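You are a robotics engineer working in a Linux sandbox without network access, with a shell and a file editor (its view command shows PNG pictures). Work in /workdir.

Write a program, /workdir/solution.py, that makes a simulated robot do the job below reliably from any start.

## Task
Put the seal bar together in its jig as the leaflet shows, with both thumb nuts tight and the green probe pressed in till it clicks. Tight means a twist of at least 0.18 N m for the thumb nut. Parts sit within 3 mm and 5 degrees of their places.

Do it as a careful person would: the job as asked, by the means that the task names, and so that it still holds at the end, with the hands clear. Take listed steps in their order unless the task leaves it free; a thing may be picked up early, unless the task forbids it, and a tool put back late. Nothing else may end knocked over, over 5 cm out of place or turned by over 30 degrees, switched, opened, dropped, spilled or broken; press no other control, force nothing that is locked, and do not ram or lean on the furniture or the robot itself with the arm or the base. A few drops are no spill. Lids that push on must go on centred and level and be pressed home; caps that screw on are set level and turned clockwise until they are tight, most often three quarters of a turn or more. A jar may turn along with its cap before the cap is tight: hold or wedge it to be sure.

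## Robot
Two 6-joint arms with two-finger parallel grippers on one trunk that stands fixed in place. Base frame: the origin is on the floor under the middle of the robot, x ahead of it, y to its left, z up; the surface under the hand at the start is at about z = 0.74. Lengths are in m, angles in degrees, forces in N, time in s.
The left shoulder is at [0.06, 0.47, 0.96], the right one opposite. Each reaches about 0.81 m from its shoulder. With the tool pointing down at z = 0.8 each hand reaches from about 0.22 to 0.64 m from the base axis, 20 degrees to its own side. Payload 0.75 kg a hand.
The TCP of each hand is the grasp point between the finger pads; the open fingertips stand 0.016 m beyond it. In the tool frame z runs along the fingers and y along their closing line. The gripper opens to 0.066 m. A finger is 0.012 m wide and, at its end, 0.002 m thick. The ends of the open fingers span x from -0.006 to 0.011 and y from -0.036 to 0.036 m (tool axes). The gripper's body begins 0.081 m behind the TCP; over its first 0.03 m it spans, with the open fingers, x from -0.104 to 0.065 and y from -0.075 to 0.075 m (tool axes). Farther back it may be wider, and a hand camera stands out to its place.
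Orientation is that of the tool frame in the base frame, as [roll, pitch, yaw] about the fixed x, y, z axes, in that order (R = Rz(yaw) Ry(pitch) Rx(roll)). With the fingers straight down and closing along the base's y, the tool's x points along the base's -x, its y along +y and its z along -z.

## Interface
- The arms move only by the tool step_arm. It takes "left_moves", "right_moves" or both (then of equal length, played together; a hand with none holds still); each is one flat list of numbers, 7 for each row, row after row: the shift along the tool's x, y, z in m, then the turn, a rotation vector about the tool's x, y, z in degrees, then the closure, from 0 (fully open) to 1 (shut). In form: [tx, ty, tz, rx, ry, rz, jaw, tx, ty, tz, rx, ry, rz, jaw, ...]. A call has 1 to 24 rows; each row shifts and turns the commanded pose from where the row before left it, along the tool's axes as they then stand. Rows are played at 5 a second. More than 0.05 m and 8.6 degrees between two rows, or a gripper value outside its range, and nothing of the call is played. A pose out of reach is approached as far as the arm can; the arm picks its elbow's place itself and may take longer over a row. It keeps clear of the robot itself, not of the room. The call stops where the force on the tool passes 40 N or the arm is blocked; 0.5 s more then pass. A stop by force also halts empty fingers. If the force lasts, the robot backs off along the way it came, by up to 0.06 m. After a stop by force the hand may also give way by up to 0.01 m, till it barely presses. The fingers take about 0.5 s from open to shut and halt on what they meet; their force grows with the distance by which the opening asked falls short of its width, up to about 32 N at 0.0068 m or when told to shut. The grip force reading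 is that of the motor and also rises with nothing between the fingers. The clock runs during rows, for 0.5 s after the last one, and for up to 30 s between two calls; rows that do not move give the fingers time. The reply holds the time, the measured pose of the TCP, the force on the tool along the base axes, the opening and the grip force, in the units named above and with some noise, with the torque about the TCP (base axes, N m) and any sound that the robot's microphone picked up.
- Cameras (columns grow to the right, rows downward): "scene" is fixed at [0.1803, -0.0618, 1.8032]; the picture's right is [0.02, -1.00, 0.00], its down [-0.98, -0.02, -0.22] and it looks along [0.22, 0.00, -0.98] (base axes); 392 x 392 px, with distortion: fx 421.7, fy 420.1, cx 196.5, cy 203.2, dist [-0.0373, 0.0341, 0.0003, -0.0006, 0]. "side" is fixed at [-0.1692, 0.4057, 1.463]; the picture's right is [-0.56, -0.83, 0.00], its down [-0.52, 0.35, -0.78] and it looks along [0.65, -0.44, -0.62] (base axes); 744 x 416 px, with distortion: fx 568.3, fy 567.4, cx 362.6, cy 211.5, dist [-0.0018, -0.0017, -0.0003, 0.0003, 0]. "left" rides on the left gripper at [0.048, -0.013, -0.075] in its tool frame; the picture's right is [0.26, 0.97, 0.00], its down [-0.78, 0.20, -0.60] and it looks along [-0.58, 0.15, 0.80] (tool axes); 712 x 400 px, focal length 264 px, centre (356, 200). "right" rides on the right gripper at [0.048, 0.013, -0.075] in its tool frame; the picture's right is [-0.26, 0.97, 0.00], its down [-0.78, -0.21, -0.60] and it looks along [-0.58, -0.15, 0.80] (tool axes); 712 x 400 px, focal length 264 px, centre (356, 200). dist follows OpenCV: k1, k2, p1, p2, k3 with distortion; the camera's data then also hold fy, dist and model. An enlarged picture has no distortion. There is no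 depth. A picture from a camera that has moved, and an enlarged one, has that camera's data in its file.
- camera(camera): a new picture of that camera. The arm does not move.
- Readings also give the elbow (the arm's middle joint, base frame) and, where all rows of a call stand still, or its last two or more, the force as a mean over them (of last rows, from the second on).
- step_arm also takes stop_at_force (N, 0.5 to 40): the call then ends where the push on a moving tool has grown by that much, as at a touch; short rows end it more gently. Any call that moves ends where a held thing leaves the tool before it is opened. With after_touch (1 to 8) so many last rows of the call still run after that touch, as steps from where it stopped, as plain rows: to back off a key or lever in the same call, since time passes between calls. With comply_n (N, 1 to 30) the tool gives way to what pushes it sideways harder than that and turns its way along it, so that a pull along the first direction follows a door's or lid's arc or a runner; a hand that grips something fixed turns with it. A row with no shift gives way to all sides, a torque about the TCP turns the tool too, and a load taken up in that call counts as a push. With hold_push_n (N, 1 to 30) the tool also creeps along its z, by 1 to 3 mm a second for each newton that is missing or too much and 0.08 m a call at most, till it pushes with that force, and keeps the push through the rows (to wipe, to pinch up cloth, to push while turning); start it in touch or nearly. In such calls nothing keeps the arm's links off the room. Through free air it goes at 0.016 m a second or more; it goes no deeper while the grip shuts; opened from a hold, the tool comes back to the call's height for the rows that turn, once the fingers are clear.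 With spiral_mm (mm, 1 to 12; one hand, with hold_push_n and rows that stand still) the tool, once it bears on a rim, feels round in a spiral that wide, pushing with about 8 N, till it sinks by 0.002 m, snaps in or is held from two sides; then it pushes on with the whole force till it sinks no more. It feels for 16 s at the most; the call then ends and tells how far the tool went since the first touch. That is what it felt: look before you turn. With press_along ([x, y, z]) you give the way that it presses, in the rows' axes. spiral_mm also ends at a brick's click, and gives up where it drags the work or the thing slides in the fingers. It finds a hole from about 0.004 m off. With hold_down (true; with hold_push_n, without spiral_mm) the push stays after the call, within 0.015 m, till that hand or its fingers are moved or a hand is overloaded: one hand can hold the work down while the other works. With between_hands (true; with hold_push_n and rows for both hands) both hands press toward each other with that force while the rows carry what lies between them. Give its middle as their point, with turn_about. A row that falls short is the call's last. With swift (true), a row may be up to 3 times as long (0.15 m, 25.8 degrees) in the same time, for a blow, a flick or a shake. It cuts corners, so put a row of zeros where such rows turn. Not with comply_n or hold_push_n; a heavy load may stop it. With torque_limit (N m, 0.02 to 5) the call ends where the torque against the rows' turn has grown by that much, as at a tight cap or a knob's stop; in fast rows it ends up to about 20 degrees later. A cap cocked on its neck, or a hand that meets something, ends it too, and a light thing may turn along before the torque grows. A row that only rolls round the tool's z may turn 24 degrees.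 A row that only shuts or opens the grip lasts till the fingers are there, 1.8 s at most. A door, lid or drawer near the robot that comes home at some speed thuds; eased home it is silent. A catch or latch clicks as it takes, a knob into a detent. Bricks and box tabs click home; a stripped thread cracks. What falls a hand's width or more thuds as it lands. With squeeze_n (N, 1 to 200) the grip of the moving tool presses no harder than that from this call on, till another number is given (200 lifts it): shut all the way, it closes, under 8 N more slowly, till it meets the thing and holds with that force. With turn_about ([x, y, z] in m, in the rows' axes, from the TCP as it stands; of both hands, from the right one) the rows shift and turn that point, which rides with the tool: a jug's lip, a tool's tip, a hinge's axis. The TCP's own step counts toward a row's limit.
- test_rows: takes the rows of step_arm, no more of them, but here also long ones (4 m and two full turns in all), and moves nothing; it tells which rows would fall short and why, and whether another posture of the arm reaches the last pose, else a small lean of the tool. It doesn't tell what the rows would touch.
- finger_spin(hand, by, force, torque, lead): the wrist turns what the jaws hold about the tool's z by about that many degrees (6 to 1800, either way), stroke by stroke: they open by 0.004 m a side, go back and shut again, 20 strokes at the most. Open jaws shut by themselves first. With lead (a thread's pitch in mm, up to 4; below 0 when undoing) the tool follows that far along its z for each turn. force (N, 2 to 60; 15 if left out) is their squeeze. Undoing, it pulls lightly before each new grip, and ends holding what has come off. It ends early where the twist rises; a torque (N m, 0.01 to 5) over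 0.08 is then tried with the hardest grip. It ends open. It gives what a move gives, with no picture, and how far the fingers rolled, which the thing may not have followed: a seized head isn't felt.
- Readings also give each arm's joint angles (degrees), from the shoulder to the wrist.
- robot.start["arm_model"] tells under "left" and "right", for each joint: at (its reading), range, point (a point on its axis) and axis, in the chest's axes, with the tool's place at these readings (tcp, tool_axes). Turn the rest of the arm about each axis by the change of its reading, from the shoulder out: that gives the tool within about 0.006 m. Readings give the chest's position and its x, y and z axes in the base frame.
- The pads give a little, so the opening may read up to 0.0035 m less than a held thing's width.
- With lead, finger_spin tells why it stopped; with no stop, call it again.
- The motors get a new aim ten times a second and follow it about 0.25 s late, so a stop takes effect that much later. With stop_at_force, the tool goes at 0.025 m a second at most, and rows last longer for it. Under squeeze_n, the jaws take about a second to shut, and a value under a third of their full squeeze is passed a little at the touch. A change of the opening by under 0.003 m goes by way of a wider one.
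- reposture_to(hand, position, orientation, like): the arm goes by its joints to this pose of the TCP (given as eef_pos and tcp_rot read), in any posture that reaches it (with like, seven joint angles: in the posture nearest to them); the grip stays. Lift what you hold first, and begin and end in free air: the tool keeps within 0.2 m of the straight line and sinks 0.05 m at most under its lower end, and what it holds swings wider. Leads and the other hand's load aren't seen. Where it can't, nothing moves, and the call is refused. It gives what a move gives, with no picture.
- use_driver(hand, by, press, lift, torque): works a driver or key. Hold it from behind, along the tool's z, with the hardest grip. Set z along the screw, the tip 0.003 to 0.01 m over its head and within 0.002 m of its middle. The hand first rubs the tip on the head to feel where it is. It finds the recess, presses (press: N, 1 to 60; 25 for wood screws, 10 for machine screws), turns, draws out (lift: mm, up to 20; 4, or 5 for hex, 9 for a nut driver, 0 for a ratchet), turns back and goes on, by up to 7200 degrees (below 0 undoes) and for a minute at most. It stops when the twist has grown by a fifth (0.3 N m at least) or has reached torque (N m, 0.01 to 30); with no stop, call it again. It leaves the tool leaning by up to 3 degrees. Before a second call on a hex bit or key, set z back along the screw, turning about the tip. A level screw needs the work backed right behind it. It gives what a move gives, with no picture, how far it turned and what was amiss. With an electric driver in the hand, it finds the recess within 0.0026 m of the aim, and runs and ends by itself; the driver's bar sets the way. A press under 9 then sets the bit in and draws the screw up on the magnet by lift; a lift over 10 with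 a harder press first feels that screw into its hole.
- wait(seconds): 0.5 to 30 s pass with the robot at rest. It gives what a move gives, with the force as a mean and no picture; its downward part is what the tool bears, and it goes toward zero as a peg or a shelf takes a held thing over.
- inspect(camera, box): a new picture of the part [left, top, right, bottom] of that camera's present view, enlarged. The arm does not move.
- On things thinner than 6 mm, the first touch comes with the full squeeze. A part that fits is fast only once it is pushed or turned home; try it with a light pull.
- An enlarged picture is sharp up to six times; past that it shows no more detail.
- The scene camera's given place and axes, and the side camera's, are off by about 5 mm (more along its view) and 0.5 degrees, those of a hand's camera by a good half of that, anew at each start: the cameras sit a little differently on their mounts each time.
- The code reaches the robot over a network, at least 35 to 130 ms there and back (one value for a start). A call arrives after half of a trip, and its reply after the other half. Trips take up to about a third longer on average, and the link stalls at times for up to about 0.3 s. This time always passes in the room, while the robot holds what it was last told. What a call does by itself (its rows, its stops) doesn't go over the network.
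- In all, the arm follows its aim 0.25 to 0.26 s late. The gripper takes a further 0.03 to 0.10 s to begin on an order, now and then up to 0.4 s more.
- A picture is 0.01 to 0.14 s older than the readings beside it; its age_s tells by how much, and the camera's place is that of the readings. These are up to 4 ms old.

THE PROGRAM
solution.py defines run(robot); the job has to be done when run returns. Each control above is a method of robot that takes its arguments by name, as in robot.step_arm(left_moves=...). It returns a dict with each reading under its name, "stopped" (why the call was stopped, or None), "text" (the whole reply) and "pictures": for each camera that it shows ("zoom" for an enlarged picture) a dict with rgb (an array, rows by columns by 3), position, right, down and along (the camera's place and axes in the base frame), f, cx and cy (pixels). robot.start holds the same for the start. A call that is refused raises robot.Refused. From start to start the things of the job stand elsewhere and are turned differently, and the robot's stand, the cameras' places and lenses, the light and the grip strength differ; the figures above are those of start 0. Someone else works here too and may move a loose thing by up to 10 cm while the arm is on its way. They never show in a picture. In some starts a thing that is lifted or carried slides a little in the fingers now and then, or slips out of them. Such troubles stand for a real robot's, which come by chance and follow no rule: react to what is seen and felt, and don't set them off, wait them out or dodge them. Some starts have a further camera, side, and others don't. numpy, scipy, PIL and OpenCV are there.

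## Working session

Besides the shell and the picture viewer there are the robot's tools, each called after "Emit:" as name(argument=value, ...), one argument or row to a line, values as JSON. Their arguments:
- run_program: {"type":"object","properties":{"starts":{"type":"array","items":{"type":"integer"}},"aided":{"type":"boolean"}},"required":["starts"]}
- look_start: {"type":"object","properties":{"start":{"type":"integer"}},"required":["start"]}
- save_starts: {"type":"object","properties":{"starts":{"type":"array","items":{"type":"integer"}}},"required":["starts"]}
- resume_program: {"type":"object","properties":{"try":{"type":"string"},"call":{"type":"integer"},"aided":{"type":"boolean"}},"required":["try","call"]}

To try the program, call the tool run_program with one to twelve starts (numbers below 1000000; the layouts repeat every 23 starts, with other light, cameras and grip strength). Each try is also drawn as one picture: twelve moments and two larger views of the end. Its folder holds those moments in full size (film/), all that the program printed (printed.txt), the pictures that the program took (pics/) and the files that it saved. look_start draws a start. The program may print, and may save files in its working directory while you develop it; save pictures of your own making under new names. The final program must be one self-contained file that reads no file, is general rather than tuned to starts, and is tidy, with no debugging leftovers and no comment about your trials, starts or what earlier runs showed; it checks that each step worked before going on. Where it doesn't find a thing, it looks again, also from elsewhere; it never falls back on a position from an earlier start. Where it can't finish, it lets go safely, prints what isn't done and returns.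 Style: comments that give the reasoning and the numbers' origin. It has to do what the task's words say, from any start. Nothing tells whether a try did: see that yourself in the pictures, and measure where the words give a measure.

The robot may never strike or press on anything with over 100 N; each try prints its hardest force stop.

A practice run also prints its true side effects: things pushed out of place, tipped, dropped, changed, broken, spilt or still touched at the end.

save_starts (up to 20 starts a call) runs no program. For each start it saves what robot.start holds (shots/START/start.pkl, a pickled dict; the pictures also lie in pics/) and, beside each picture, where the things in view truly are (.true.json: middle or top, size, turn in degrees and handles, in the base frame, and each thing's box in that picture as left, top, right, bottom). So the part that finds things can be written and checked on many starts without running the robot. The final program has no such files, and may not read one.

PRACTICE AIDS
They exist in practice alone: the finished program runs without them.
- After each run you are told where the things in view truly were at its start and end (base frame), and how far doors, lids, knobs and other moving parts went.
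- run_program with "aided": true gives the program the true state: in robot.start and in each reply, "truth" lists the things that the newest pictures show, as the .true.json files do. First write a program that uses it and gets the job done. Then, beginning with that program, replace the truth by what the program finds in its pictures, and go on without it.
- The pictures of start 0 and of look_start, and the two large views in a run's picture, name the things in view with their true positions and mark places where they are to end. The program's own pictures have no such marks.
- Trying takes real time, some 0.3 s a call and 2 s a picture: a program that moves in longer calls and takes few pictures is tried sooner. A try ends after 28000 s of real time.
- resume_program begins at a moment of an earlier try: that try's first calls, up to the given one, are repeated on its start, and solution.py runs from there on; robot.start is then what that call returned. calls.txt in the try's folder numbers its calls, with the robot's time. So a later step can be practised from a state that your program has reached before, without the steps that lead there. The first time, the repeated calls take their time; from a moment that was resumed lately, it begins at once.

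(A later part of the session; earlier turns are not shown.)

Emit:
run_program(
  starts=[0,10,11,19,1,2,4,5,7,8,9,12],
  aided=true,
)

```text
start 0: the program ran to its end; ended at 1084 s after 845 calls; force stops 0; side effects: ws heater0 is still touched; picture: runs/023_start0/film.png
truly, at the start (base frame, m): cartridge heater middle [0.519, 0.24, 0.76], turned -90.0 degrees; cartridge heater middle [0.573, 0.24, 0.76], turned -90.0 degrees; heater clamp middle [0.365, 0.161, 0.748], turned 90.0 degrees; insulating plate middle [0.452, -0.414, 0.752], turned 1.0 degrees; thumb nut middle [0.601, -0.049, 0.749], turned 179.0 degrees; thumb nut middle [0.355, -0.15, 0.749], turned 122.0 degrees; temperature probe middle [0.501, -0.273, 0.749], turned 144.0 degrees; seal bar middle [0.525, -0.05, 0.778], turned -90.0 degrees
truly, at the end (base frame, m): cartridge heater middle [0.542, -0.051, 0.793], turned -90.0 degrees; cartridge heater middle [0.621, -0.09, 0.748], turned -90.0 degrees; heater clamp middle [0.365, 0.161, 0.748], turned 90.0 degrees; insulating plate middle [0.452, -0.414, 0.752], turned 1.0 degrees; thumb nut middle [0.399, 0.001, 0.749], turned -122.0 degrees; thumb nut middle [0.355, -0.15, 0.749], turned 122.0 degrees; temperature probe middle [0.501, -0.273, 0.749], turned 144.0 degrees; seal bar middle [0.525, -0.05, 0.778], turned -90.0 degrees; leaflet middle [0.748, -0.096, 0.873], turned -86.0 degrees
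While fitting the heater: stopped in row 5 (left hand): the arm was blocked (hand on something outside); the commanded pose is now the measured one
While fitting the heater: stopped in row 7 (right hand): the held thing left the tool; the commanded pose is now the measured one
While fitting the heater: it does not go on
While fitting the heater: a move is out of reach
While fitting the heater: it does not go on
While fitting the heater: there is no place to lay it down
While fitting the heater: there is no place to lay it down
While fitting the heater: there is no place to lay it down
While taking the hands away: there is no place to lay it down
While taking the hands away: there is no place to lay it down
While taking the hands away: there is no place to lay it down
While taking the hands away: there is no place to lay it down
While taking the hands away: there is no place to lay it down
While taking the hands away: there is no place to lay it down
While taking the hands away: there is no place to lay it down
While taking the hands away: there is no place to lay it down
Not fitted: heater, heater, clamp, plate, nut, nut, probe

start 10: the program ran to its end; ended at 2617 s after 1452 calls; force stops 0; side effects: none; picture: runs/023_start10/film.png
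truly, at the start (base frame, m): cartridge heater middle [0.519, 0.34, 0.76], turned -90.0 degrees; cartridge heater middle [0.573, 0.34, 0.76], turned -90.0 degrees; heater clamp middle [0.443, 0.356, 0.748], turned -84.0 degrees; insulating plate middle [0.417, -0.087, 0.75], turned -75.0 degrees; thumb nut middle [0.369, 0.22, 0.749], turned 88.0 degrees; thumb nut middle [0.604, -0.104, 0.749], turned -118.0 degrees; temperature probe middle [0.682, -0.208, 0.749], turned -32.0 degrees; small rusk box middle [0.392, -0.956, 0.817], turned -93.0 degrees; small rusk box middle [0.474, -0.956, 0.817], turned -89.0 degrees; small rusk box middle [0.556, -0.958, 0.817], turned -87.0 degrees; seal bar middle [0.525, 0.05, 0.778], turned -90.0 degrees; small rusk box middle [0.39, -1.042, 0.817], turned -88.0 degrees; small rusk box middle [0.638, -0.956, 0.817], turned -93.0 degrees; small rusk box middle [0.475, -1.039, 0.817], turned -90.0 degrees
truly, at the end (base frame, m): cartridge heater middle [0.541, 0.048, 0.768], turned -90.0 degrees; cartridge heater middle [0.509, 0.048, 0.768], turned -90.0 degrees; heater clamp middle [0.525, 0.064, 0.776], turned 90.0 degrees; insulating plate middle [0.526, 0.064, 0.789], turned -90.0 degrees; thumb nut middle [0.525, 0.116, 0.803], turned 109.0 degrees; thumb nut middle [0.525, 0.012, 0.803], turned -162.0 degrees; temperature probe middle [0.364, 0.018, 0.749], turned -180.0 degrees
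While fitting the clamp: a move is out of reach
While fitting the nut: the fingers missed it
While fitting the nut: a move is out of reach
While fitting the probe: a move is out of reach
While fitting the probe: a move is out of reach
While fitting the probe: a move is out of reach
While fitting the probe: a move is out of reach
While fitting the probe: a move is out of reach
While fitting the probe: a move is out of reach
While fitting the probe: a move is out of reach
While fitting the probe: a move is out of reach
Not fitted: probe

start 11: the program ran to its end; ended at 2364 s after 1293 calls; force stops 0; side effects: none; picture: runs/023_start11/film.png
truly, at the start (base frame, m): cartridge heater middle [0.519, 0.29, 0.76], turned -90.0 degrees; cartridge heater middle [0.573, 0.29, 0.76], turned -90.0 degrees; heater clamp middle [0.385, 0.335, 0.748], turned -100.0 degrees; insulating plate middle [0.368, -0.104, 0.745], turned 88.0 degrees; thumb nut middle [0.59, 0.082, 0.749], turned 152.0 degrees; thumb nut middle [0.449, -0.104, 0.749], turned 125.0 degrees; temperature probe middle [0.58, -0.146, 0.749], turned -43.0 degrees; seal bar middle [0.525, 0.0, 0.778], turned -90.0 degrees
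truly, at the end (base frame, m): cartridge heater middle [0.508, -0.002, 0.768], turned -90.0 degrees; cartridge heater middle [0.54, -0.002, 0.768], turned -90.0 degrees; heater clamp middle [0.524, 0.014, 0.776], turned 90.0 degrees; insulating plate middle [0.524, 0.014, 0.789], turned 90.0 degrees; thumb nut middle [0.524, -0.039, 0.803], turned 5.0 degrees; thumb nut middle [0.524, 0.065, 0.803], turned 102.0 degrees; temperature probe middle [0.524, 0.014, 0.794], turned -180.0 degrees
While making room: the fingers missed it
While fitting the nut: a move is out of reach
While fitting the nut: a move is out of reach
While fitting the nut: a move is out of reach
While fitting the nut: a move is out of reach
The seal bar is put together.

start 19: the program ran to its end; ended at 812 s after 544 calls; force stops 0; side effects: none; picture: runs/023_start19/film.png
truly, at the start (base frame, m): cartridge heater middle [0.569, 0.34, 0.76], turned -90.0 degrees; cartridge heater middle [0.623, 0.34, 0.76], turned -90.0 degrees; heater clamp middle [0.432, 0.065, 0.748], turned -50.0 degrees; insulating plate middle [0.422, -0.232, 0.755], turned 98.0 degrees; thumb nut middle [0.561, -0.167, 0.749], turned -149.0 degrees; thumb nut middle [0.342, -0.115, 0.749], turned 10.0 degrees; temperature probe middle [0.484, -0.083, 0.749], turned 30.0 degrees; seal bar middle [0.575, 0.05, 0.778], turned -90.0 degrees; leaflet middle [0.797, -0.038, 0.873], turned -92.0 degrees
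truly, at the end (base frame, m): cartridge heater middle [0.592, 0.102, 0.774], turned -91.0 degrees; cartridge heater middle [0.489, 0.264, 0.747], turned -59.0 degrees; heater clamp middle [0.432, 0.065, 0.748], turned -50.0 degrees; insulating plate middle [0.422, -0.232, 0.755], turned 98.0 degrees; thumb nut middle [0.561, -0.167, 0.749], turned -149.0 degrees; thumb nut middle [0.342, -0.115, 0.749], turned 10.0 degrees; temperature probe middle [0.484, -0.083, 0.749], turned 30.0 degrees
While fitting the heater: a move is out of reach
While fitting the heater: a move is out of reach
While fitting the heater: a move is out of reach
While fitting the heater: a move is out of reach
While fitting the heater: stopped in row 8 (left hand): the held thing left the tool; the commanded pose is now the measured one
While fitting the heater: a move is out of reach
While fitting the heater: stopped in row 10 (left hand): the held thing left the tool; the commanded pose is now the measured one
While fitting the heater: a move is out of reach
Not fitted: heater, heater, clamp, plate, nut, nut, probe

start 1: the program ran to its end; ended at 424 s after 262 calls; force stops 0; side effects: ws heater1 is still touched; picture: runs/023_start1/film.png
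truly, at the start (base frame, m): cartridge heater middle [0.569, 0.29, 0.76], turned -90.0 degrees; cartridge heater middle [0.623, 0.29, 0.76], turned -90.0 degrees; heater clamp middle [0.443, 0.107, 0.748], turned 111.0 degrees; insulating plate middle [0.441, -0.333, 0.754], turned -106.0 degrees; thumb nut middle [0.411, -0.133, 0.749], turned -170.0 degrees; thumb nut middle [0.563, -0.249, 0.749], turned -174.0 degrees; temperature probe middle [0.492, -0.113, 0.749], turned -143.0 degrees; seal bar middle [0.575, 0.0, 0.778], turned -90.0 degrees
truly, at the end (base frame, m): cartridge heater middle [0.454, 0.231, 0.747], turned -60.0 degrees; cartridge heater middle [0.595, -0.001, 0.796], turned -90.0 degrees; heater clamp middle [0.443, 0.107, 0.748], turned 111.0 degrees; insulating plate middle [0.441, -0.333, 0.754], turned -106.0 degrees; thumb nut middle [0.411, -0.133, 0.749], turned -170.0 degrees; thumb nut middle [0.563, -0.249, 0.749], turned -174.0 degrees; temperature probe middle [0.492, -0.113, 0.749], turned -143.0 degrees; seal bar middle [0.575, -0.001, 0.778], turned -90.0 degrees; leaflet middle [0.783, 0.015, 0.873], turned -96.0 degrees
While fitting the heater: a move is out of reach
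While fitting the heater: a move is out of reach
While fitting the heater: a move is out of reach
While fitting the heater: there is no place to lay it down
While fitting the heater: there is no place to lay it down
While fitting the heater: there is no place to lay it down
While fitting the heater: there is no place to lay it down
While fitting the heater: there is no place to lay it down
While taking the hands away: there is no place to lay it down
While taking the hands away: there is no place to lay it down
While taking the hands away: there is no place to lay it down
While taking the hands away: there is no place to lay it down
While taking the hands away: there is no place to lay it down
While taking the hands away: there is no place to lay it down
While taking the hands away: there is no place to lay it down
While taking the hands away: there is no place to lay it down
Not fitted: heater, heater, clamp, plate, nut, nut, probe

start 2: the program did not end by itself; ended at 130 s after 72 calls; force stops 0; side effects: none; picture: runs/023_start2/film.png
truly, at the start (base frame, m): cartridge heater middle [0.469, 0.39, 0.76], turned -90.0 degrees; cartridge heater middle [0.523, 0.39, 0.76], turned -90.0 degrees; heater clamp middle [0.319, 0.432, 0.748], turned 112.0 degrees; insulating plate middle [0.33, -0.113, 0.755], turned -112.0 degrees; thumb nut middle [0.456, -0.272, 0.749], turned -155.0 degrees; thumb nut middle [0.352, 0.171, 0.749], turned -125.0 degrees; temperature probe middle [0.343, 0.01, 0.749], turned 105.0 degrees; seal bar middle [0.475, 0.1, 0.778], turned -90.0 degrees; leaflet middle [0.707, 0.022, 0.873], turned -83.0 degrees
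truly, at the end (base frame, m): cartridge heater middle [0.469, 0.39, 0.76], turned -90.0 degrees; cartridge heater middle [0.523, 0.39, 0.76], turned -90.0 degrees; heater clamp middle [0.319, 0.432, 0.748], turned 112.0 degrees; insulating plate middle [0.33, -0.113, 0.755], turned -112.0 degrees; thumb nut middle [0.456, -0.272, 0.749], turned -155.0 degrees; thumb nut middle [0.352, 0.171, 0.749], turned -125.0 degrees; temperature probe middle [0.343, 0.01, 0.749], turned 105.0 degrees

start 4: the program ran to its end; ended at 3350 s after 2094 calls; force stops 0; side effects: none; picture: runs/023_start4/film.png
truly, at the start (base frame, m): cartridge heater middle [0.519, 0.24, 0.76], turned -90.0 degrees; cartridge heater middle [0.573, 0.24, 0.76], turned -90.0 degrees; heater clamp middle [0.35, 0.162, 0.748], turned -80.0 degrees; insulating plate middle [0.48, -0.418, 0.751], turned -176.0 degrees; thumb nut middle [0.722, -0.305, 0.749], turned -131.0 degrees; thumb nut middle [0.421, -0.086, 0.749], turned 31.0 degrees; temperature probe middle [0.379, -0.191, 0.749], turned 56.0 degrees; seal bar middle [0.525, -0.05, 0.778], turned -90.0 degrees
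truly, at the end (base frame, m): cartridge heater middle [0.51, -0.05, 0.768], turned -90.0 degrees; cartridge heater middle [0.542, -0.05, 0.768], turned -90.0 degrees; heater clamp middle [0.526, -0.035, 0.776], turned 90.0 degrees; insulating plate middle [0.526, -0.035, 0.789], turned 90.0 degrees; thumb nut middle [0.526, -0.087, 0.803], turned 171.0 degrees; thumb nut middle [0.526, 0.017, 0.803], turned -33.0 degrees; temperature probe middle [0.525, -0.036, 0.794], turned -178.0 degrees
While fitting the heater: a move is out of reach
While fitting the heater: a move is out of reach
While fitting the heater: a move is out of reach
While fitting the heater: it does not go on
While fitting the heater: a move is out of reach
While fitting the heater: a move is out of reach
While fitting the clamp: a move is out of reach
While fitting the nut: a move is out of reach
While fitting the nut: a move is out of reach
The seal bar is put together.

start 5: the program ran to its end; ended at 878 s after 547 calls; force stops 4, the hardest at 40 N; side effects: none; picture: runs/023_start5/film.png
truly, at the start (base frame, m): cartridge heater middle [0.569, 0.24, 0.76], turned -90.0 degrees; cartridge heater middle [0.623, 0.24, 0.76], turned -90.0 degrees; heater clamp middle [0.425, 0.166, 0.748], turned -134.0 degrees; insulating plate middle [0.435, -0.252, 0.754], turned -119.0 degrees; thumb nut middle [0.405, -0.125, 0.749], turned -6.0 degrees; thumb nut middle [0.672, -0.418, 0.749], turned 179.0 degrees; temperature probe middle [0.539, -0.297, 0.749], turned -148.0 degrees; seal bar middle [0.575, -0.05, 0.778], turned -90.0 degrees
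truly, at the end (base frame, m): cartridge heater middle [0.685, -0.099, 0.748], turned -88.0 degrees; cartridge heater middle [0.592, -0.07, 0.772], turned -89.0 degrees; heater clamp middle [0.425, 0.166, 0.748], turned -134.0 degrees; insulating plate middle [0.435, -0.252, 0.754], turned -119.0 degrees; thumb nut middle [0.405, -0.125, 0.749], turned -6.0 degrees; thumb nut middle [0.672, -0.418, 0.749], turned 179.0 degrees; temperature probe middle [0.539, -0.297, 0.749], turned -148.0 degrees
While fitting the heater: a move is out of reach
While fitting the heater: a move is out of reach
While fitting the heater: stopped in row 14 (right hand): the force on the tool passed its limit at 40 N (the readings are from after the stop); the commanded pose is now the measured one
While fitting the heater: a move is out of reach
While fitting the heater: a move is out of reach
While fitting the heater: stopped in row 16 (right hand): the arm was blocked (hand on something outside); the commanded pose is now the measured one
While fitting the heater: a move is out of reach
While fitting the heater: a move is out of reach
While taking the hands away: stopped in row 12 (right hand): the force on the tool passed its limit at 40 N (the readings are from after the stop); the commanded pose is now the measured one
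While taking the hands away: stopped in row 4 (right hand): the force on the tool passed its limit at 40 N (the readings are from after the stop); the commanded pose is now the measured one
While taking the hands away: stopped in row 6 (right hand): the force on the tool passed its limit at 40 N (the readings are from after the stop); the commanded pose is now the measured one
Not fitted: heater, heater, clamp, plate, nut, nut, probe

start 7: the program ran to its end; ended at 1350 s after 1101 calls; force stops 1, the hardest at 40 N; side effects: ws clamp is still touched; picture: runs/023_start7/film.png
truly, at the start (base frame, m): cartridge heater middle [0.519, 0.24, 0.76], turned -90.0 degrees; cartridge heater middle [0.573, 0.24, 0.76], turned -90.0 degrees; heater clamp middle [0.378, 0.092, 0.748], turned 145.0 degrees; insulating plate middle [0.383, -0.255, 0.754], turned 22.0 degrees; thumb nut middle [0.559, -0.249, 0.749], turned -136.0 degrees; thumb nut middle [0.502, -0.321, 0.749], turned 119.0 degrees; temperature probe middle [0.611, -0.044, 0.749], turned 135.0 degrees; seal bar middle [0.525, -0.05, 0.778], turned -90.0 degrees
truly, at the end (base frame, m): cartridge heater middle [0.508, -0.051, 0.768], turned -90.0 degrees; cartridge heater middle [0.54, -0.051, 0.768], turned -90.0 degrees; heater clamp middle [0.465, 0.02, 0.849], turned -84.0 degrees; insulating plate middle [0.383, -0.255, 0.754], turned 22.0 degrees; thumb nut middle [0.559, -0.249, 0.749], turned -136.0 degrees; thumb nut middle [0.502, -0.321, 0.749], turned 119.0 degrees; temperature probe middle [0.611, -0.044, 0.749], turned 135.0 degrees; seal bar middle [0.524, -0.049, 0.778], turned -90.0 degrees; leaflet middle [0.738, 0.012, 0.873], turned -89.0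 degrees
While fitting the heater: a move is out of reach
While fitting the heater: stopped in row 2 (left hand): the force on the tool passed its limit at 40 N (the readings are from after the stop); the commanded pose is now the measured one
While fitting the heater: a move is out of reach
While fitting the clamp: stopped in row 3 (right hand): the arm was blocked; the commanded pose is now the measured one
While fitting the clamp: there is no place to lay it down
While fitting the clamp: there is no place to lay it down
While fitting the clamp: there is no place to lay it down
While fitting the clamp: there is no place to lay it down
While fitting the clamp: there is no place to lay it down
While fitting the clamp: there is no place to lay it down
While fitting the clamp: there is no place to lay it down
While taking the hands away: there is no place to lay it down
While taking the hands away: there is no place to lay it down
While taking the hands away: there is no place to lay it down
While taking the hands away: there is no place to lay it down
While taking the hands away: there is no place to lay it down
While taking the hands away: there is no place to lay it down
While taking the hands away: there is no place to lay it down
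While taking the hands away: there is no place to lay it down
Not fitted: clamp, plate, nut, nut, probe

start 8: the program ran to its end; ended at 780 s after 522 calls; force stops 0; side effects: none; picture: runs/023_start8/film.png
truly, at the start (base frame, m): cartridge heater middle [0.569, 0.29, 0.76], turned -90.0 degrees; cartridge heater middle [0.623, 0.29, 0.76], turned -90.0 degrees; heater clamp middle [0.425, -0.051, 0.748], turned -47.0 degrees; insulating plate middle [0.382, -0.236, 0.745], turned 100.0 degrees; thumb nut middle [0.698, -0.223, 0.749], turned -28.0 degrees; thumb nut middle [0.668, -0.105, 0.749], turned 74.0 degrees; temperature probe middle [0.521, -0.306, 0.749], turned 26.0 degrees; seal bar middle [0.575, 0.0, 0.778], turned -90.0 degrees
truly, at the end (base frame, m): cartridge heater middle [0.501, 0.099, 0.748], turned -89.0 degrees; cartridge heater middle [0.623, 0.29, 0.76], turned -90.0 degrees; heater clamp middle [0.425, -0.051, 0.748], turned -47.0 degrees; insulating plate middle [0.382, -0.236, 0.745], turned 100.0 degrees; thumb nut middle [0.698, -0.223, 0.749], turned -28.0 degrees; thumb nut middle [0.668, -0.105, 0.749], turned 74.0 degrees; temperature probe middle [0.521, -0.306, 0.749], turned 26.0 degrees
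While fitting the heater: a move is out of reach
While fitting the heater: a move is out of reach
While fitting the heater: a move is out of reach
While fitting the heater: a move is out of reach
While fitting the heater: a move is out of reach
While fitting the heater: it slipped out
While fitting the heater: a move is out of reach
While fitting the heater: stopped in row 17 (left hand): the held thing left the tool; the commanded pose is now the measured one
Not fitted: heater, heater, clamp, plate, nut, nut, probe

start 9: the program ran to its end; ended at 3474 s after 1984 calls; force stops 1, the hardest at 40 N; side effects: none; picture: runs/023_start9/film.png
truly, at the start (base frame, m): cartridge heater middle [0.519, 0.24, 0.76], turned -90.0 degrees; cartridge heater middle [0.573, 0.24, 0.76], turned -90.0 degrees; heater clamp middle [0.413, 0.249, 0.748], turned 74.0 degrees; insulating plate middle [0.386, -0.238, 0.751], turned -178.0 degrees; thumb nut middle [0.582, -0.186, 0.749], turned -84.0 degrees; thumb nut middle [0.586, -0.118, 0.749], turned 180.0 degrees; temperature probe middle [0.528, -0.287, 0.749], turned -114.0 degrees; seal bar middle [0.525, -0.05, 0.778], turned -90.0 degrees
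truly, at the end (base frame, m): cartridge heater middle [0.541, -0.051, 0.768], turned -90.0 degrees; cartridge heater middle [0.509, -0.051, 0.768], turned -90.0 degrees; heater clamp middle [0.525, -0.036, 0.776], turned 90.0 degrees; insulating plate middle [0.525, -0.036, 0.789], turned -90.0 degrees; thumb nut middle [0.525, 0.015, 0.803], turned -82.0 degrees; thumb nut middle [0.524, -0.089, 0.803], turned 146.0 degrees; temperature probe middle [0.399, 0.029, 0.749], turned -61.0 degrees
While fitting the heater: stopped in row 19 (left hand): the force on the tool passed its limit at 40 N (the readings are from after the stop); the commanded pose is now the measured one
While fitting the heater: stopped in row 3 (left hand): the arm was blocked (hand on something outside); the commanded pose is now the measured one
While fitting the clamp: a move is out of reach
While fitting the plate: a move is out of reach
While fitting the nut: a move is out of reach
While fitting the nut: a move is out of reach
While fitting the nut: a move is out of reach
While fitting the nut: a move is out of reach
While fitting the nut: a move is out of reach
While fitting the probe: a move is out of reach
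While fitting the probe: a move is out of reach
While fitting the probe: a move is out of reach
While fitting the probe: a move is out of reach
While fitting the probe: a move is out of reach
While fitting the probe: a move is out of reach
While fitting the probe: a move is out of reach
While fitting the probe: a move is out of reach
Not fitted: probe

start 12: the program ran to its end; ended at 2394 s after 1298 calls; force stops 0; side effects: none; picture: runs/023_start12/film.png
truly, at the start (base frame, m): cartridge heater middle [0.519, 0.34, 0.76], turned -90.0 degrees; cartridge heater middle [0.573, 0.34, 0.76], turned -90.0 degrees; heater clamp middle [0.397, 0.296, 0.748], turned 69.0 degrees; insulating plate middle [0.372, -0.229, 0.755], turned -114.0 degrees; thumb nut middle [0.472, -0.298, 0.749], turned -128.0 degrees; thumb nut middle [0.407, -0.072, 0.749], turned -114.0 degrees; temperature probe middle [0.402, -0.018, 0.749], turned 74.0 degrees; seal bar middle [0.525, 0.05, 0.778], turned -90.0 degrees
truly, at the end (base frame, m): cartridge heater middle [0.508, 0.05, 0.768], turned -90.0 degrees; cartridge heater middle [0.541, 0.05, 0.768], turned -90.0 degrees; heater clamp middle [0.524, 0.065, 0.776], turned -90.0 degrees; insulating plate middle [0.524, 0.065, 0.789], turned 90.0 degrees; thumb nut middle [0.524, 0.013, 0.803], turned -67.0 degrees; thumb nut middle [0.525, 0.117, 0.803], turned -155.0 degrees; temperature probe middle [0.391, -0.005, 0.749], turned 29.0 degrees
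While fitting the nut: a move is out of reach
While fitting the probe: the fingers missed it
While fitting the probe: it cannot be set down as it is held
While fitting the probe: a move is out of reach
While fitting the probe: a move is out of reach
While fitting the probe: a move is out of reach
While fitting the probe: a move is out of reach
While fitting the probe: a move is out of reach
While fitting the probe: a move is out of reach
Not fitted: probe
```

```bash
cd /workdir; cat runs/023_start1/dbg.txt | head -150; tail -5 runs/023_start2/printed.txt; tail -20 runs/023_start2/dbg.txt
```

```text
   fit BAR [('scene', 4)] 613 0.86 moved [-0.3  1.3  0. ] [ 0.  -0.   0.4] sd [0. 0. 0. 0. 0. 0.]
   fit BAR [('scene', 4)] 615 0.87 moved [ 0.1 -0.   1. ] [ 0.  -0.2 -0. ] sd [1.6 2.6 0.5 0.1 0.1 0. ]
   fit RACK [('scene', 5), ('scene', 6), ('scene', 7), ('scene', 8)] 147 0.77 moved [-0.  -1.9 -0. ] [-0.  -0.   0.4] sd [0.1 0.2 0.1 0.1 0.1 0.1]
   fit RACK [('scene', 5), ('scene', 6), ('scene', 7), ('scene', 8)] 147 0.77 moved [-2.4 -4.1 -0. ] [-0.  -0.   4.4] sd [0.1 0.2 0.1 0.1 0.1 0.1]
   fit RACK [('scene', 5), ('scene', 6), ('scene', 7), ('scene', 8)] 127 0.66 moved [ 0.1  2.9 -0. ] [-0.   0.   0.4] sd [0.1 0.2 0.1 0.1 0.1 0.1]
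   fit STAND [('scene', 5), ('scene', 6), ('scene', 7), ('scene', 8)] 119 0.83 moved [-0.2 -6.1  0. ] [-0.  -0.   0.4] sd [0.1 0.1 0.1 0.1 0.1 0.3]
   fit STAND [('scene', 5), ('scene', 6), ('scene', 7), ('scene', 8)] 63 0.2 moved [  0.1 -12.7  -0. ] [ 0.  -0.  -6.5] sd [0.3 0.3 0.1 0.1 0.1 0.5]
   fit STAND [('scene', 5), ('scene', 6), ('scene', 7), ('scene', 8)] 16 0.12 moved [-0.2 -5.9 -0. ] [ 0.   0.  -0.8] sd [0.4 0.3 0.1 0.1 0.1 0.9]
   fit HEATER [('scene', 9)] 147 0.7 moved [-1.4 -0.   0. ] [0.  0.  0.3] sd [0.  0.1 0.1 0.1 0.1 0. ]
   fit HEATER [('scene', 10)] 132 0.63 moved [-2.1  2.6  0. ] [0.  0.  0.3] sd [0.  0.1 0.1 0.1 0.1 0. ]
   fit CLAMP [('scene', 11)] 220 0.92 moved [ 1.1  0.4 -0. ] [-0.  -0.   0.7] sd [0.  0.1 0.1 0.1 0.1 0. ]
   fit PLATE [('scene', 12)] 193 1.0 moved [-2.4 -2.   0.2] [-5.7  0.6 -0.3] sd [0.2 0.1 0.5 0.3 0.8 0.1]
   fit NUT [('scene', 13)] 81 0.73 moved [-0.2 -0.3 -0. ] [ 0. -0.  0.] sd [0.1 0.1 0.1 0.1 0.1 3. ]
   fit NUT [('scene', 14)] 75 0.69 moved [-0.2 -1.7 -0. ] [0. 0. 0.] sd [0.1 0.1 0.1 0.1 0.1 3. ]
   fit PROBE [('scene', 15)] 137 0.66 moved [ 0.3 -1.3 -0. ] [0.  0.  1.4] sd [0.1 0.1 0.1 0.1 0.1 0.1]
SURVEY [('heater', [47.0, 277.0, 20.0]), ('heater', [-8.0, 277.0, 20.0]), ('clamp', [-133.0, 92.0, -0.0]), ('plate', [-133.0, -349.0, 8.0]), ('nut', [-163.0, -148.0, 0.0]), ('nut', [-10.0, -264.0, -0.0]), ('probe', [-94.0, -113.0, 9.0])]
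TIPS left True [-6.6673  3.5002  2.5313]
   fit BAR [('left', 17)] 610 0.84 moved [-4.8  4.2 -2.1] [ 0.1  0.2 -0.2] sd [0.3 0.2 0.3 0.1 0.1 0. ]
TIPS left True [-6.6673  3.5002  2.5313]
   fit BAR [('left', 18)] 645 0.9 moved [0.4 0.1 0.2] [-0.  0. -0.] sd [0.2 0.1 0.2 0.  0.1 0. ]
TIPS left True [-6.6673  3.5002  2.5313]
   fit BAR [('left', 19)] 566 0.85 moved [-0.5 -0.2  1.8] [0.2 0.1 0.2] sd [0.1 0.1 0.2 0.  0.1 0. ]
TIPS left True [-6.6673  3.5002  2.5313]
   fit BAR [('left', 20)] 468 0.84 moved [-1.4  0.1 -1.3] [0.2 0.  0.2] sd [0.1 0.2 0.2 0.1 0.1 0.1]
TIPS left True [-6.6673  3.5002  2.5313]
   fit BAR [('left', 21)] 615 0.95 moved [-1.6  1.3 -1.1] [ 0.  -0.1  0.3] sd [0.1 0.1 0.1 0.1 0.  0. ]
TIPS left True [-6.6673  3.5002  2.5313]
   fit BAR [('left', 22)] 511 0.93 moved [0.4 0.2 0. ] [-0.1  0.1  0. ] sd [0.2 0.2 0.1 0.1 0.1 0. ]
TIPS left True [-6.6673  3.5002  2.5313]
   fit BAR [('left', 23)] 411 0.83 moved [0.1 0.4 0. ] [-0.1 -0.3 -0.1] sd [0.2 0.2 0.2 0.1 0.1 0.1]
TIPS right True [ 1.1284  0.5592 -0.7049]
   fit BAR [('right', 25)] 550 0.75 moved [-1.2  4.5 -1.2] [ 0.6  0.4 -2.1] sd [0.3 0.3 0.3 0.1 0.1 0. ]
TIPS right True [ 1.1284  0.5592 -0.7049]
   fit BAR [('right', 26)] 558 0.8 moved [ 0.3 -0.1  0.2] [ 0.1 -0.   0. ] sd [0.2 0.2 0.2 0.  0.1 0. ]
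TIPS right True [ 1.1284  0.5592 -0.7049]
   fit BAR [('right', 27)] 489 0.75 moved [-4.8  5.9  3.7] [0.6 0.3 0.7] sd [0.1 0.1 0.2 0.  0.1 0. ]
TIPS right True [ 1.1284  0.5592 -0.7049]
   fit BAR [('right', 28)] 379 0.77 moved [-1.3 -3.1 -1.7] [-0.3 -0.2 -0.1] sd [0.2 0.2 0.2 0.1 0.1 0.1]
TIPS right True [ 1.1284  0.5592 -0.7049]
   fit BAR [('right', 29)] 459 0.92 moved [-0.6 -0.3 -0.7] [ 0.   0.1 -0.1] sd [0.2 0.2 0.1 0.1 0.1 0. ]
TIPS right True [ 1.1284  0.5592 -0.7049]
   fit BAR [('right', 30)] 565 0.93 moved [-0.6  0.6 -0.1] [ 0.1  0.1 -0. ] sd [0.1 0.2 0.1 0.1 0.  0. ]
TIPS right True [ 1.1284  0.5592 -0.7049]
   fit BAR [('right', 31)] 410 0.79 moved [0.5 0.2 0.3] [-0.1  0.1  0. ] sd [0.2 0.2 0.2 0.1 0.1 0. ]
   fit RACK [('scene', 32), ('scene', 33), ('scene', 34), ('scene', 35)] 148 0.78 moved [-0.  -1.9 -0. ] [-0.  -0.   0.4] sd [0.1 0.2 0.1 0.1 0.1 0.1]
   fit RACK [('scene', 32), ('scene', 33), ('scene', 34), ('scene', 35)] 150 0.79 moved [-2.4 -4.  -0. ] [-0.  -0.   4.3] sd [0.1 0.2 0.1 0.1 0.1 0.1]
   fit RACK [('scene', 32), ('scene', 33), ('scene', 34), ('scene', 35)] 128 0.67 moved [ 0.1  2.8 -0. ] [-0.   0.   0.4] sd [0.1 0.2 0.1 0.1 0.1 0.1]
   fit STAND [('scene', 32), ('scene', 33), ('scene', 34), ('scene', 35)] 119 0.83 moved [-0.2 -6.1  0. ] [-0.  -0.   0.4] sd [0.1 0.1 0.1 0.1 0.1 0.3]
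   fit STAND [('scene', 32), ('scene', 33), ('scene', 34), ('scene', 35)] 49 0.24 moved [12.6  8.8  0. ] [-0.   0.   6.1] sd [0.3 0.3 0.1 0.1 0.1 0.6]
   fit STAND [('scene', 32), ('scene', 33), ('scene', 34), ('scene', 35)] 19 0.15 moved [ 0.2 -5.6 -0. ] [ 0.  -0.  -1.9] sd [0.4 0.3 0.1 0.1 0.1 0.9]
   fit HEATER [('scene', 36)] 146 0.7 moved [-1.4 -0.   0. ] [0.  0.  0.3] sd [0.  0.1 0.1 0.1 0.1 0. ]
   fit HEATER [('scene', 37)] 137 0.65 moved [-2.1  2.6  0. ] [0.  0.  0.3] sd [0.  0.1 0.1 0.1 0.1 0. ]
   fit CLAMP [('scene', 38)] 219 0.92 moved [ 1.1  0.4 -0. ] [-0.  -0.   0.7] sd [0.  0.1 0.1 0.1 0.1 0. ]
   fit PLATE [('scene', 39)] 193 1.0 moved [-2.4 -2.   0.2] [-5.7  0.6 -0.3] sd [0.2 0.1 0.5 0.3 0.8 0.1]
   fit NUT [('scene', 40)] 85 0.77 moved [-0.2 -0.3 -0. ] [ 0. -0. -0.] sd [0.1 0.1 0.1 0.1 0.1 3. ]
   fit NUT [('scene', 41)] 79 0.72 moved [-0.2 -1.6 -0. ] [0. 0. 0.] sd [0.1 0.1 0.1 0.1 0.1 3. ]
   fit PROBE [('scene', 42)] 137 0.66 moved [ 0.3 -1.3 -0. ] [0.  0.  1.4] sd [0.1 0.1 0.1 0.1 0.1 0.1]
SURVEY [('heater', [47.0, 277.0, 20.0]), ('heater', [-8.0, 277.0, 20.0]), ('clamp', [-133.0, 92.0, -0.0]), ('plate', [-133.0, -349.0, 8.0]), ('nut', [-163.0, -148.0, 0.0]), ('nut', [-10.0, -264.0, -0.0]), ('probe', [-94.0, -113.0, 9.0])]
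CHECKPOINT left7 73 clock 124.1
   fit RACK [('scene', 43), ('scene', 44), ('scene', 45), ('scene', 46)] 147 0.77 moved [-0.  -1.9 -0. ] [-0.  -0.   0.4] sd [0.1 0.2 0.1 0.1 0.1 0.1]
   fit RACK [('scene', 43), ('scene', 44), ('scene', 45), ('scene', 46)] 149 0.78 moved [-2.4 -4.1 -0. ] [-0.  -0.   4.4] sd [0.1 0.2 0.1 0.1 0.1 0.1]
   fit RACK [('scene', 43), ('scene', 44), ('scene', 45), ('scene', 46)] 127 0.66 moved [ 0.1  2.8 -0. ] [-0.   0.   0.4] sd [0.1 0.2 0.1 0.1 0.1 0.1]
   fit STAND [('scene', 43), ('scene', 44), ('scene', 45), ('scene', 46)] 119 0.83 moved [-0.2 -6.1  0. ] [-0.  -0.   0.4] sd [0.1 0.1 0.1 0.1 0.1 0.3]
   fit STAND [('scene', 43), ('scene', 44), ('scene', 45), ('scene', 46)] 44 0.22 moved [12.2  8.8  0. ] [-0.  0.  7.] sd [0.2 0.3 0.1 0.1 0.1 0.6]
   fit STAND [('scene', 43), ('scene', 44), ('scene', 45), ('scene', 46)] 17 0.14 moved [ 1.7 -0.8 -0. ] [ 0.  -0.  -0.9] sd [0.5 0.3 0.1 0.1 0.1 0.8]
   fit HEATER [('scene', 47)] 146 0.7 moved [-1.4 -0.   0. ] [0.  0.  0.3] sd [0.  0.1 0.1 0.1 0.1 0. ]
   fit HEATER [('scene', 48)] 134 0.64 moved [-2.1  2.6  0. ] [0.  0.  0.3] sd [0.  0.1 0.1 0.1 0.1 0. ]
   fit CLAMP [('scene', 49)] 220 0.92 moved [ 1.1  0.4 -0. ] [-0.  -0.   0.7] sd [0.  0.1 0.1 0.1 0.1 0. ]
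   fit PLATE [('scene', 50)] 193 1.0 moved [-2.4 -2.   0.2] [-5.7  0.7 -0.3] sd [0.2 0.1 0.5 0.3 0.8 0.1]
   fit NUT [('scene', 51)] 82 0.74 moved [-0.2 -0.3 -0. ] [ 0. -0. -0.] sd [0.1 0.1 0.1 0.1 0.1 3. ]
   fit NUT [('scene', 52)] 78 0.72 moved [-0.2 -1.6 -0. ] [0. 0. 0.] sd [0.1 0.1 0.1 0.1 0.1 3. ]
   fit PROBE [('scene', 53)] 136 0.65 moved [ 0.3 -1.3 -0. ] [0.  0.  1.4] sd [0.1 0.1 0.1 0.1 0.1 0.1]
SURVEY [('heater', [47.0, 277.0, 20.0]), ('heater', [-8.0, 277.0, 20.0]), ('clamp', [-133.0, 92.0, -0.0]), ('plate', [-133.0, -349.0, 8.0]), ('nut', [-163.0, -148.0, 0.0]), ('nut', [-10.0, -264.0, -0.0]), ('probe', [-94.0, -113.0, 9.0])]
   fit HEATER [('left', 54)] 71 0.68 moved [ 2.5 -0.4  0.7] [-0.1 -0.   0.2] sd [0.1 0.5 0.3 0.6 0.7 0.1]
MOVE heater left 18 direct [ -7.  50.  75. -39.  57. -75.] [0.     0.0076 0.0122 1.    ]
   at pick [ 0.7  0.1 -0.   0.1 -0.2  0.2] -2.2
   gap 0.0116 held [ 0.1517  0.797  14.4349]
   fit HEATER [('left', 55)] 23 1.0 moved [-0.1  0.3  0.2] [-0.  -0.1 -0.2] sd [1.8 0.2 1.6 1.3 2.4 0.9]
   place mark [1.0593] raised 8.70909782564655
   fit HEATER [('left', 56)] 21 0.91 moved [-0.2  0.   0.3] [ 0.   0.1 -0. ] sd [1.8 0.2 1.6 1.3 2.5 0.9]
   fit BAR [('left', 57)] 165 0.91 moved [-0.   0.1 -0.6] [-0.1 -0.5  0.1] sd [0.1 0.3 0.3 0.3 0.1 0.1]
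   fit BAR [('right', 58)] 388 0.74 moved [ 0.4 -0.4 -0. ] [0.  0.1 0.2] sd [0.2 0.4 0.3 0.1 0.1 0.1]
   fit HEATER [('left', 57), ('right', 58), ('scene', 59)] 158 0.63 moved [0.  0.  1.4] [-0.   0.  -0.5] sd [0.1 0.1 0.2 0.1 1.5 0.1]
   over [-0.5 -1.  22.8  0.1 -0.  -0.5]
   fit BAR [('left', 60)] 164 0.92 moved [ 0.   0.1 -0.1] [-0.2 -0.4 -0. ] sd [0.  0.2 0.2 0.2 0.1 0.1]
   fit BAR [('right', 61)] 282 0.65 moved [ 0.3 -0.2  0.1] [0.1 0.  0.1] sd [0.3 0.4 0.4 0.1 0.1 0.1]
   fit HEATER [('left', 60), ('right', 61), ('scene', 62)] 154 0.63 moved [-0.4 -0.   0.1] [-0.2 -0.   0.3] sd [0.1 0.1 0.1 0.1 1.5 0.1]
   over [-0.7  0.6 14.9  0.1  0.   0.4]
CHECKPOINT heater_over 115 clock 197.3
## While fitting the heater: a move is out of reach
CHECKPOINT trouble 115 clock 197.3
   place mark [15.912] raised 0.0
   fit HEATER [('left', 63)] 22 0.96 moved [-0.6  0.2  0.7] [-0.1 -2.   0. ] sd [1.8 0.2 1.6 1.2 2.3 0.9]
      sink [-1.   0.3  9.   0.1  0.  -0.3] 2.3
      sink [ 1.3  0.8  6.7 -0.1 -0.3  0.4] 5.0
      sink [ 1.4 -0.4  5.9 -0.2 -0.3 -0.1] 6.6
      sink [ 1.5 -0.4  5.8 -0.3 -0.4 -0.2] 7.2
      sink [ 1.7 -0.4  5.7 -0.5 -0.2  0.3] 15.9
   fit RACK [('scene', 64), ('scene', 65), ('scene', 66), ('scene', 67)] 149 0.78 moved [ 0.  -1.9 -0. ] [-0.   0.   0.4] sd [0.1 0.2 0.1 0.1 0.1 0.1]
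   fit RACK [('scene', 64), ('scene', 65), ('scene', 66), ('scene', 67)] 149 0.78 moved [-2.3 -4.1 -0. ] [-0.   0.   4.4] sd [0.1 0.2 0.1 0.1 0.1 0.1]
   fit RACK [('scene', 64), ('scene', 65), ('scene', 66), ('scene', 67)] 132 0.69 moved [ 0.1  2.8 -0. ] [-0.  -0.   0.4] sd [0.1 0.2 0.1 0.1 0.1 0.1]
   fit STAND [('scene', 64), ('scene', 65), ('scene', 66), ('scene', 67)] 119 0.83 moved [-0.2 -6.1  0. ] [-0.  -0.   0.4] sd [0.1 0.1 0.1 0.1 0.1 0.3]
   fit STAND [('scene', 64), ('scene', 65), ('scene', 66), ('scene', 67)] 36 0.17 moved [13.4  3.3 -0. ] [-0.   0.   9.7] sd [0.3 0.3 0.1 0.1 0.1 0.7]
   fit STAND [('scene', 64), ('scene', 65), ('scene', 66), ('scene', 67)] 17 0.13 moved [ 0.1 -5.8 -0. ] [ 0.  -0.   0.2] sd [0.4 0.3 0.1 0.1 0.1 0.9]
   fit HEATER [('scene', 68)] 149 0.71 moved [-1.4 -1.1 -0. ] [-0.  -0.   0.3] sd [0.  0.1 0.1 0.1 0.1 0. ]
   fit HEATER [('scene', 69)] 145 0.69 moved [-2.5  1.6 -0. ] [-0.  -0.   0.6] sd [0.1 0.1 0.1 0.1 0.1 0. ]
   fit CLAMP [('scene', 70)] 219 0.92 moved [ 1.1  0.4 -0. ] [-0.  -0.   0.7] sd [0.  0.1 0.1 0.1 0.1 0. ]
   fit PLATE [('scene', 71)] 193 1.0 moved [-2.4 -2.   0.2] [-5.7  0.7 -0.3] sd [0.2 0.1 0.5 0.3 0.8 0.1]
   fit NUT [('scene', 72)] 77 0.71 moved [-0.2 -1.6 -0. ] [ 0.  0. -0.] sd [0.1 0.1 0.1 0.1 0.1 3. ]
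   fit NUT [('scene', 73)] 81 0.73 moved [-0.2 -0.3 -0. ] [ 0. -0.  0.] sd [0.1 0.1 0.1 0.1 0.1 3. ]
   fit PROBE [('scene', 74)] 137 0.66 moved [ 0.3 -1.3 -0. ] [0.  0.  1.4] sd [0.1 0.1 0.1 0.1 0.1 0.1]
SURVEY [('heater', [47.0, 279.0, 20.0]), ('heater', [-123.0, 217.0, 8.0]), ('clamp', [-133.0, 92.0, -0.0]), ('plate', [-133.0, -349.0, 8.0]), ('nut', [-10.0, -264.0, -0.0]), ('nut', [-163.0, -148.0, 0.0]), ('probe', [-94.0, -113.0, 9.0])]
   fit HEATER [('left', 75)] 80 0.82 moved [ 2.7 -3.4  0.9] [-0.2 -0.   0.2] sd [0.  0.5 0.3 0.6 0.7 0.1]
MOVE heater left 16 direct [ -6.  56.  62. -38.  58. -75.] [-0.0013  0.0076  0.0122  1.    ]
   at pick [-0.2 -0.9 -0.2 -0.2  0.1 -0.1] -1.3
   gap 0.0113 held [-0.6839 -0.2312 13.7578]
   fit HEATER [('left', 76)] 18 0.78 moved [-0.2  0.3  0.3] [-0.  -0.1 -0.1] sd [1.8 0.2 1.6 1.3 2.4 0.9]
   place mark [1.0262] raised 8.696654819313698
   fit HEATER [('left', 77)] 17 0.74 moved [ 0.4 -0.2 -0.5] [ 0.1  1.2 -0.1] sd [1.8 0.2 1.5 1.3 3.  0.9]
   fit BAR [('left', 78)] 168 0.92 moved [ 0. -0. -0.] [-0.2 -0.4  0. ] sd [0.1 0.3 0.3 0.3 0.1 0.1]
   fit BAR [('right', 79)] 519 0.79 moved [ 0.  -0.4  0.2] [-0.   0.1  0.1] sd [0.2 0.2 0.2 0.  0.1 0.1]
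   fit HEATER [('left', 78), ('right', 79), ('scene', 80)] 152 0.61 moved [-0.6 -0.3  1. ] [0.9 0.  0.3] sd [0.1 0.1 0.2 0.1 1.5 0.1]
   over [ 0.8  0.3 23.7  1.  -0.   0.2]
   fit BAR [('left', 81)] 162 0.95 moved [0.2 0.  0. ] [-0.2 -0.2 -0.1] sd [0.1 0.3 0.3 0.3 0.1 0.1]
   fit BAR [('right', 82)] 385 0.64 moved [-0.2 -0.3  0.5] [-0.   0.1  0. ] sd [0.3 0.2 0.2 0.  0.1 0.1]
   fit HEATER [('left', 81), ('right', 82), ('scene', 83)] 168 0.67 moved [-0.   0.  -0.6] [ 0.5  0.  -0. ] sd [0.1 0.1 0.1 0.1 1.5 0.1]
   over [ 1.1  0.9 15.2  0.3 -0.   0.3]
CHECKPOINT heater_over 181 clock 299.5
## While fitting the heater: a move is out of reach
CHECKPOINT trouble 181 clock 299.5
   place mark [17.42] raised 0.0
   fit HEATER [('left', 84)] 26 1.0 moved [-1.5 -0.2  1.4] [ 0.7 -6.1 -0.9] sd [1.8 0.2 1.6 1.2 2.2 1. ]
      sink [ 1.5 -0.2 10.2  0.1  0.  -0. ] 3.6
      sink [ 1.  -0.6  7.9 -0.2 -0.1  0.1] 3.8
      sink [ 0.  -0.2  5.4 -0.2  0.1  0.1] 6.3
      sink [ 1.9 -1.1  5.3 -0.2 -0.4 -0.1] 11.3
   fit RACK [('scene', 85), ('scene', 86), ('scene', 87), ('scene', 88)] 155 0.82 moved [-0.  -1.9 -0. ] [-0.  -0.   0.4] sd [0.1 0.1 0.1 0.1 0.1 0.1]
   fit RACK [('scene', 85), ('scene', 86), ('scene', 87), ('scene', 88)] 156 0.82 moved [ 0.7 -4.  -0. ] [-0.  -0.   4.4] sd [0.1 0.1 0.1 0.1 0.1 0.1]
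   fit RACK [('scene', 85), ('scene', 86), ('scene', 87), ('scene', 88)] 140 0.74 moved [ 0.1  2.7 -0. ] [-0.   0.   0.4] sd [0.1 0.2 0.1 0.1 0.1 0.1]
   fit STAND [('scene', 85), ('scene', 86), ('scene', 87), ('scene', 88)] 119 0.83 moved [-0.2 -6.1  0. ] [-0.  -0.   0.4] sd [0.1 0.1 0.1 0.1 0.1 0.3]
   fit STAND [('scene', 85), ('scene', 86), ('scene', 87), ('scene', 88)] 40 0.19 moved [12.7  3.5 -0. ] [-0.   0.  11.1] sd [0.3 0.4 0.1 0.1 0.1 0.7]
   fit STAND [('scene', 85), ('scene', 86), ('scene', 87), ('scene', 88)] 17 0.13 moved [-0.4 -5.9 -0. ] [ 0.   0.  -1.5] sd [0.5 0.3 0.1 0.1 0.1 0.9]
   fit HEATER [('scene', 89)] 146 0.7 moved [-2.5  1.6 -0. ] [-0.  -0.   0.6] sd [0.1 0.1 0.1 0.1 0.1 0. ]
   fit HEATER [('scene', 90)] 148 0.7 moved [-2.5  1.7 -0. ] [-0.  -0.   1.5] sd [0.1 0.1 0.1 0.1 0.1 0. ]
   fit CLAMP [('scene', 91)] 218 0.91 moved [ 1.1  0.4 -0. ] [-0.  -0.   0.7] sd [0.  0.1 0.1 0.1 0.1 0. ]
   fit PLATE [('scene', 92)] 193 1.0 moved [-2.4 -2.   0.2] [-5.7  0.7 -0.3] sd [0.2 0.1 0.5 0.3 0.8 0.1]
   fit NUT [('scene', 93)] 85 0.77 moved [-0.2 -0.3 -0. ] [ 0. -0. -0.] sd [0.1 0.1 0.1 0.1 0.1 3. ]
   fit NUT [('scene', 94)] 76 0.7 moved [-0.2 -1.6 -0. ] [ 0.  0. -0.] sd [0.1 0.1 0.1 0.1 0.1 3. ]
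   fit PROBE [('scene', 95)] 138 0.66 moved [ 0.3 -1.3 -0. ] [0.  0.  1.4] sd [0.1 0.1 0.1 0.1 0.1 0.1]
SURVEY [('heater', [-123.0, 217.0, 8.0]), ('heater', [-90.0, 238.0, 8.0]), ('clamp', [-133.0, 92.0, -0.0]), ('plate', [-133.0, -349.0, 8.0]), ('nut', [-163.0, -148.0, 0.0]), ('nut', [-10.0, -264.0, -0.0]), ('probe', [-94.0, -113.0, 9.0])]
TIPS right True [-6.9412  1.2273  2.4094]
   fit BAR [('right', 29)] 488 0.91 moved [ 0.3 -0.6 -0.6] [-0.   0.2  0.1] sd [0.2 0.2 0.1 0.1 0.1 0. ]
TIPS right True [-6.9412  1.2273  2.4094]
   fit BAR [('right', 30)] 540 0.96 moved [-0.5 -0.5 -0.2] [ 0.1  0.2 -0. ] sd [0.1 0.1 0.1 0.1 0.1 0. ]
TIPS right True [-6.9412  1.2273  2.4094]
   fit BAR [('right', 31)] 409 0.72 moved [ 0.1 -0.   0.3] [-0.1  0.  -0. ] sd [0.2 0.1 0.2 0.1 0.1 0. ]
   fit RACK [('scene', 32), ('scene', 33), ('scene', 34), ('scene', 35)] 153 0.81 moved [-2.2  5.9 -0. ] [-0.   0.  -0.2] sd [0.1 0.2 0.1 0.1 0.1 0.2]
   fit RACK [('scene', 32), ('scene', 33), ('scene', 34), ('scene', 35)] 153 0.81 moved [-1.5  3.7 -0. ] [-0.   0.   3.8] sd [0.1 0.2 0.1 0.1 0.1 0.2]
   fit RACK [('scene', 32), ('scene', 33), ('scene', 34), ('scene', 35)] 115 0.64 moved [-1.5 -1.5 -0. ] [0.  0.  3.7] sd [0.1 0.3 0.1 0.1 0.1 0.2]
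   fit STAND [('scene', 32), ('scene', 33), ('scene', 34), ('scene', 35)] 155 0.99 moved [ 8.9 -0.2  0. ] [ 0.   0.  -0.3] sd [0.1 0.1 0.1 0.1 0.1 0.3]
   fit STAND [('scene', 32), ('scene', 33), ('scene', 34), ('scene', 35)] 155 0.99 moved [ 1.4 -1.4 -0. ] [-0.  -0.  15.4] sd [0.1 0.1 0.1 0.1 0.1 0.3]
   fit STAND [('scene', 32), ('scene', 33), ('scene', 34), ('scene', 35)] 19 0.14 moved [3.4 1.5 0. ] [-0.   0.  -2.9] sd [0.6 0.5 0.1 0.1 0.1 1.3]
   fit HEATER [('scene', 36)] 153 0.73 moved [0.7 2.  0. ] [ 0.  -0.  -0.3] sd [0.1 0.1 0.1 0.1 0.1 0.1]
   fit HEATER [('scene', 37)] 158 0.75 moved [-0.1  2.1  0. ] [ 0.  -0.  -0.3] sd [0.1 0.1 0.1 0.1 0.1 0. ]
   fit CLAMP [('scene', 38)] 335 0.94 moved [ 0.8  2.5 -0. ] [ 0.  -0.   1.1] sd [0.  0.1 0.1 0.1 0.1 0. ]
   fit PLATE [('scene', 39)] 208 0.68 moved [0.1 0.5 0.2] [ 1.5 -1.1  2. ] sd [0.1 0.1 0.4 0.7 0.5 0.1]
   fit NUT [('scene', 40)] 104 0.85 moved [ 2.1 -0.4 -0. ] [-0.  0.  0.] sd [0.1 0.1 0.1 0.1 0.1 3. ]
   fit NUT [('scene', 41)] 119 0.95 moved [-1.  -0.7 -0. ] [ 0. -0. -0.] sd [0.1 0.1 0.1 0.1 0.1 3. ]
   fit PROBE [('scene', 42)] 156 0.54 moved [-2.5 -0.5 -0. ] [ 0.  -0.  -2.9] sd [0.1 0.1 0.1 0.1 0.1 0.2]
SURVEY [('heater', [50.0, 277.0, 20.0]), ('heater', [-4.0, 277.0, 20.0]), ('clamp', [-155.0, 319.0, -0.0]), ('plate', [-145.0, -227.0, 4.0]), ('nut', [-20.0, -386.0, 0.0]), ('nut', [-123.0, 58.0, 0.0]), ('probe', [-115.0, -99.0, 9.0])]
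```

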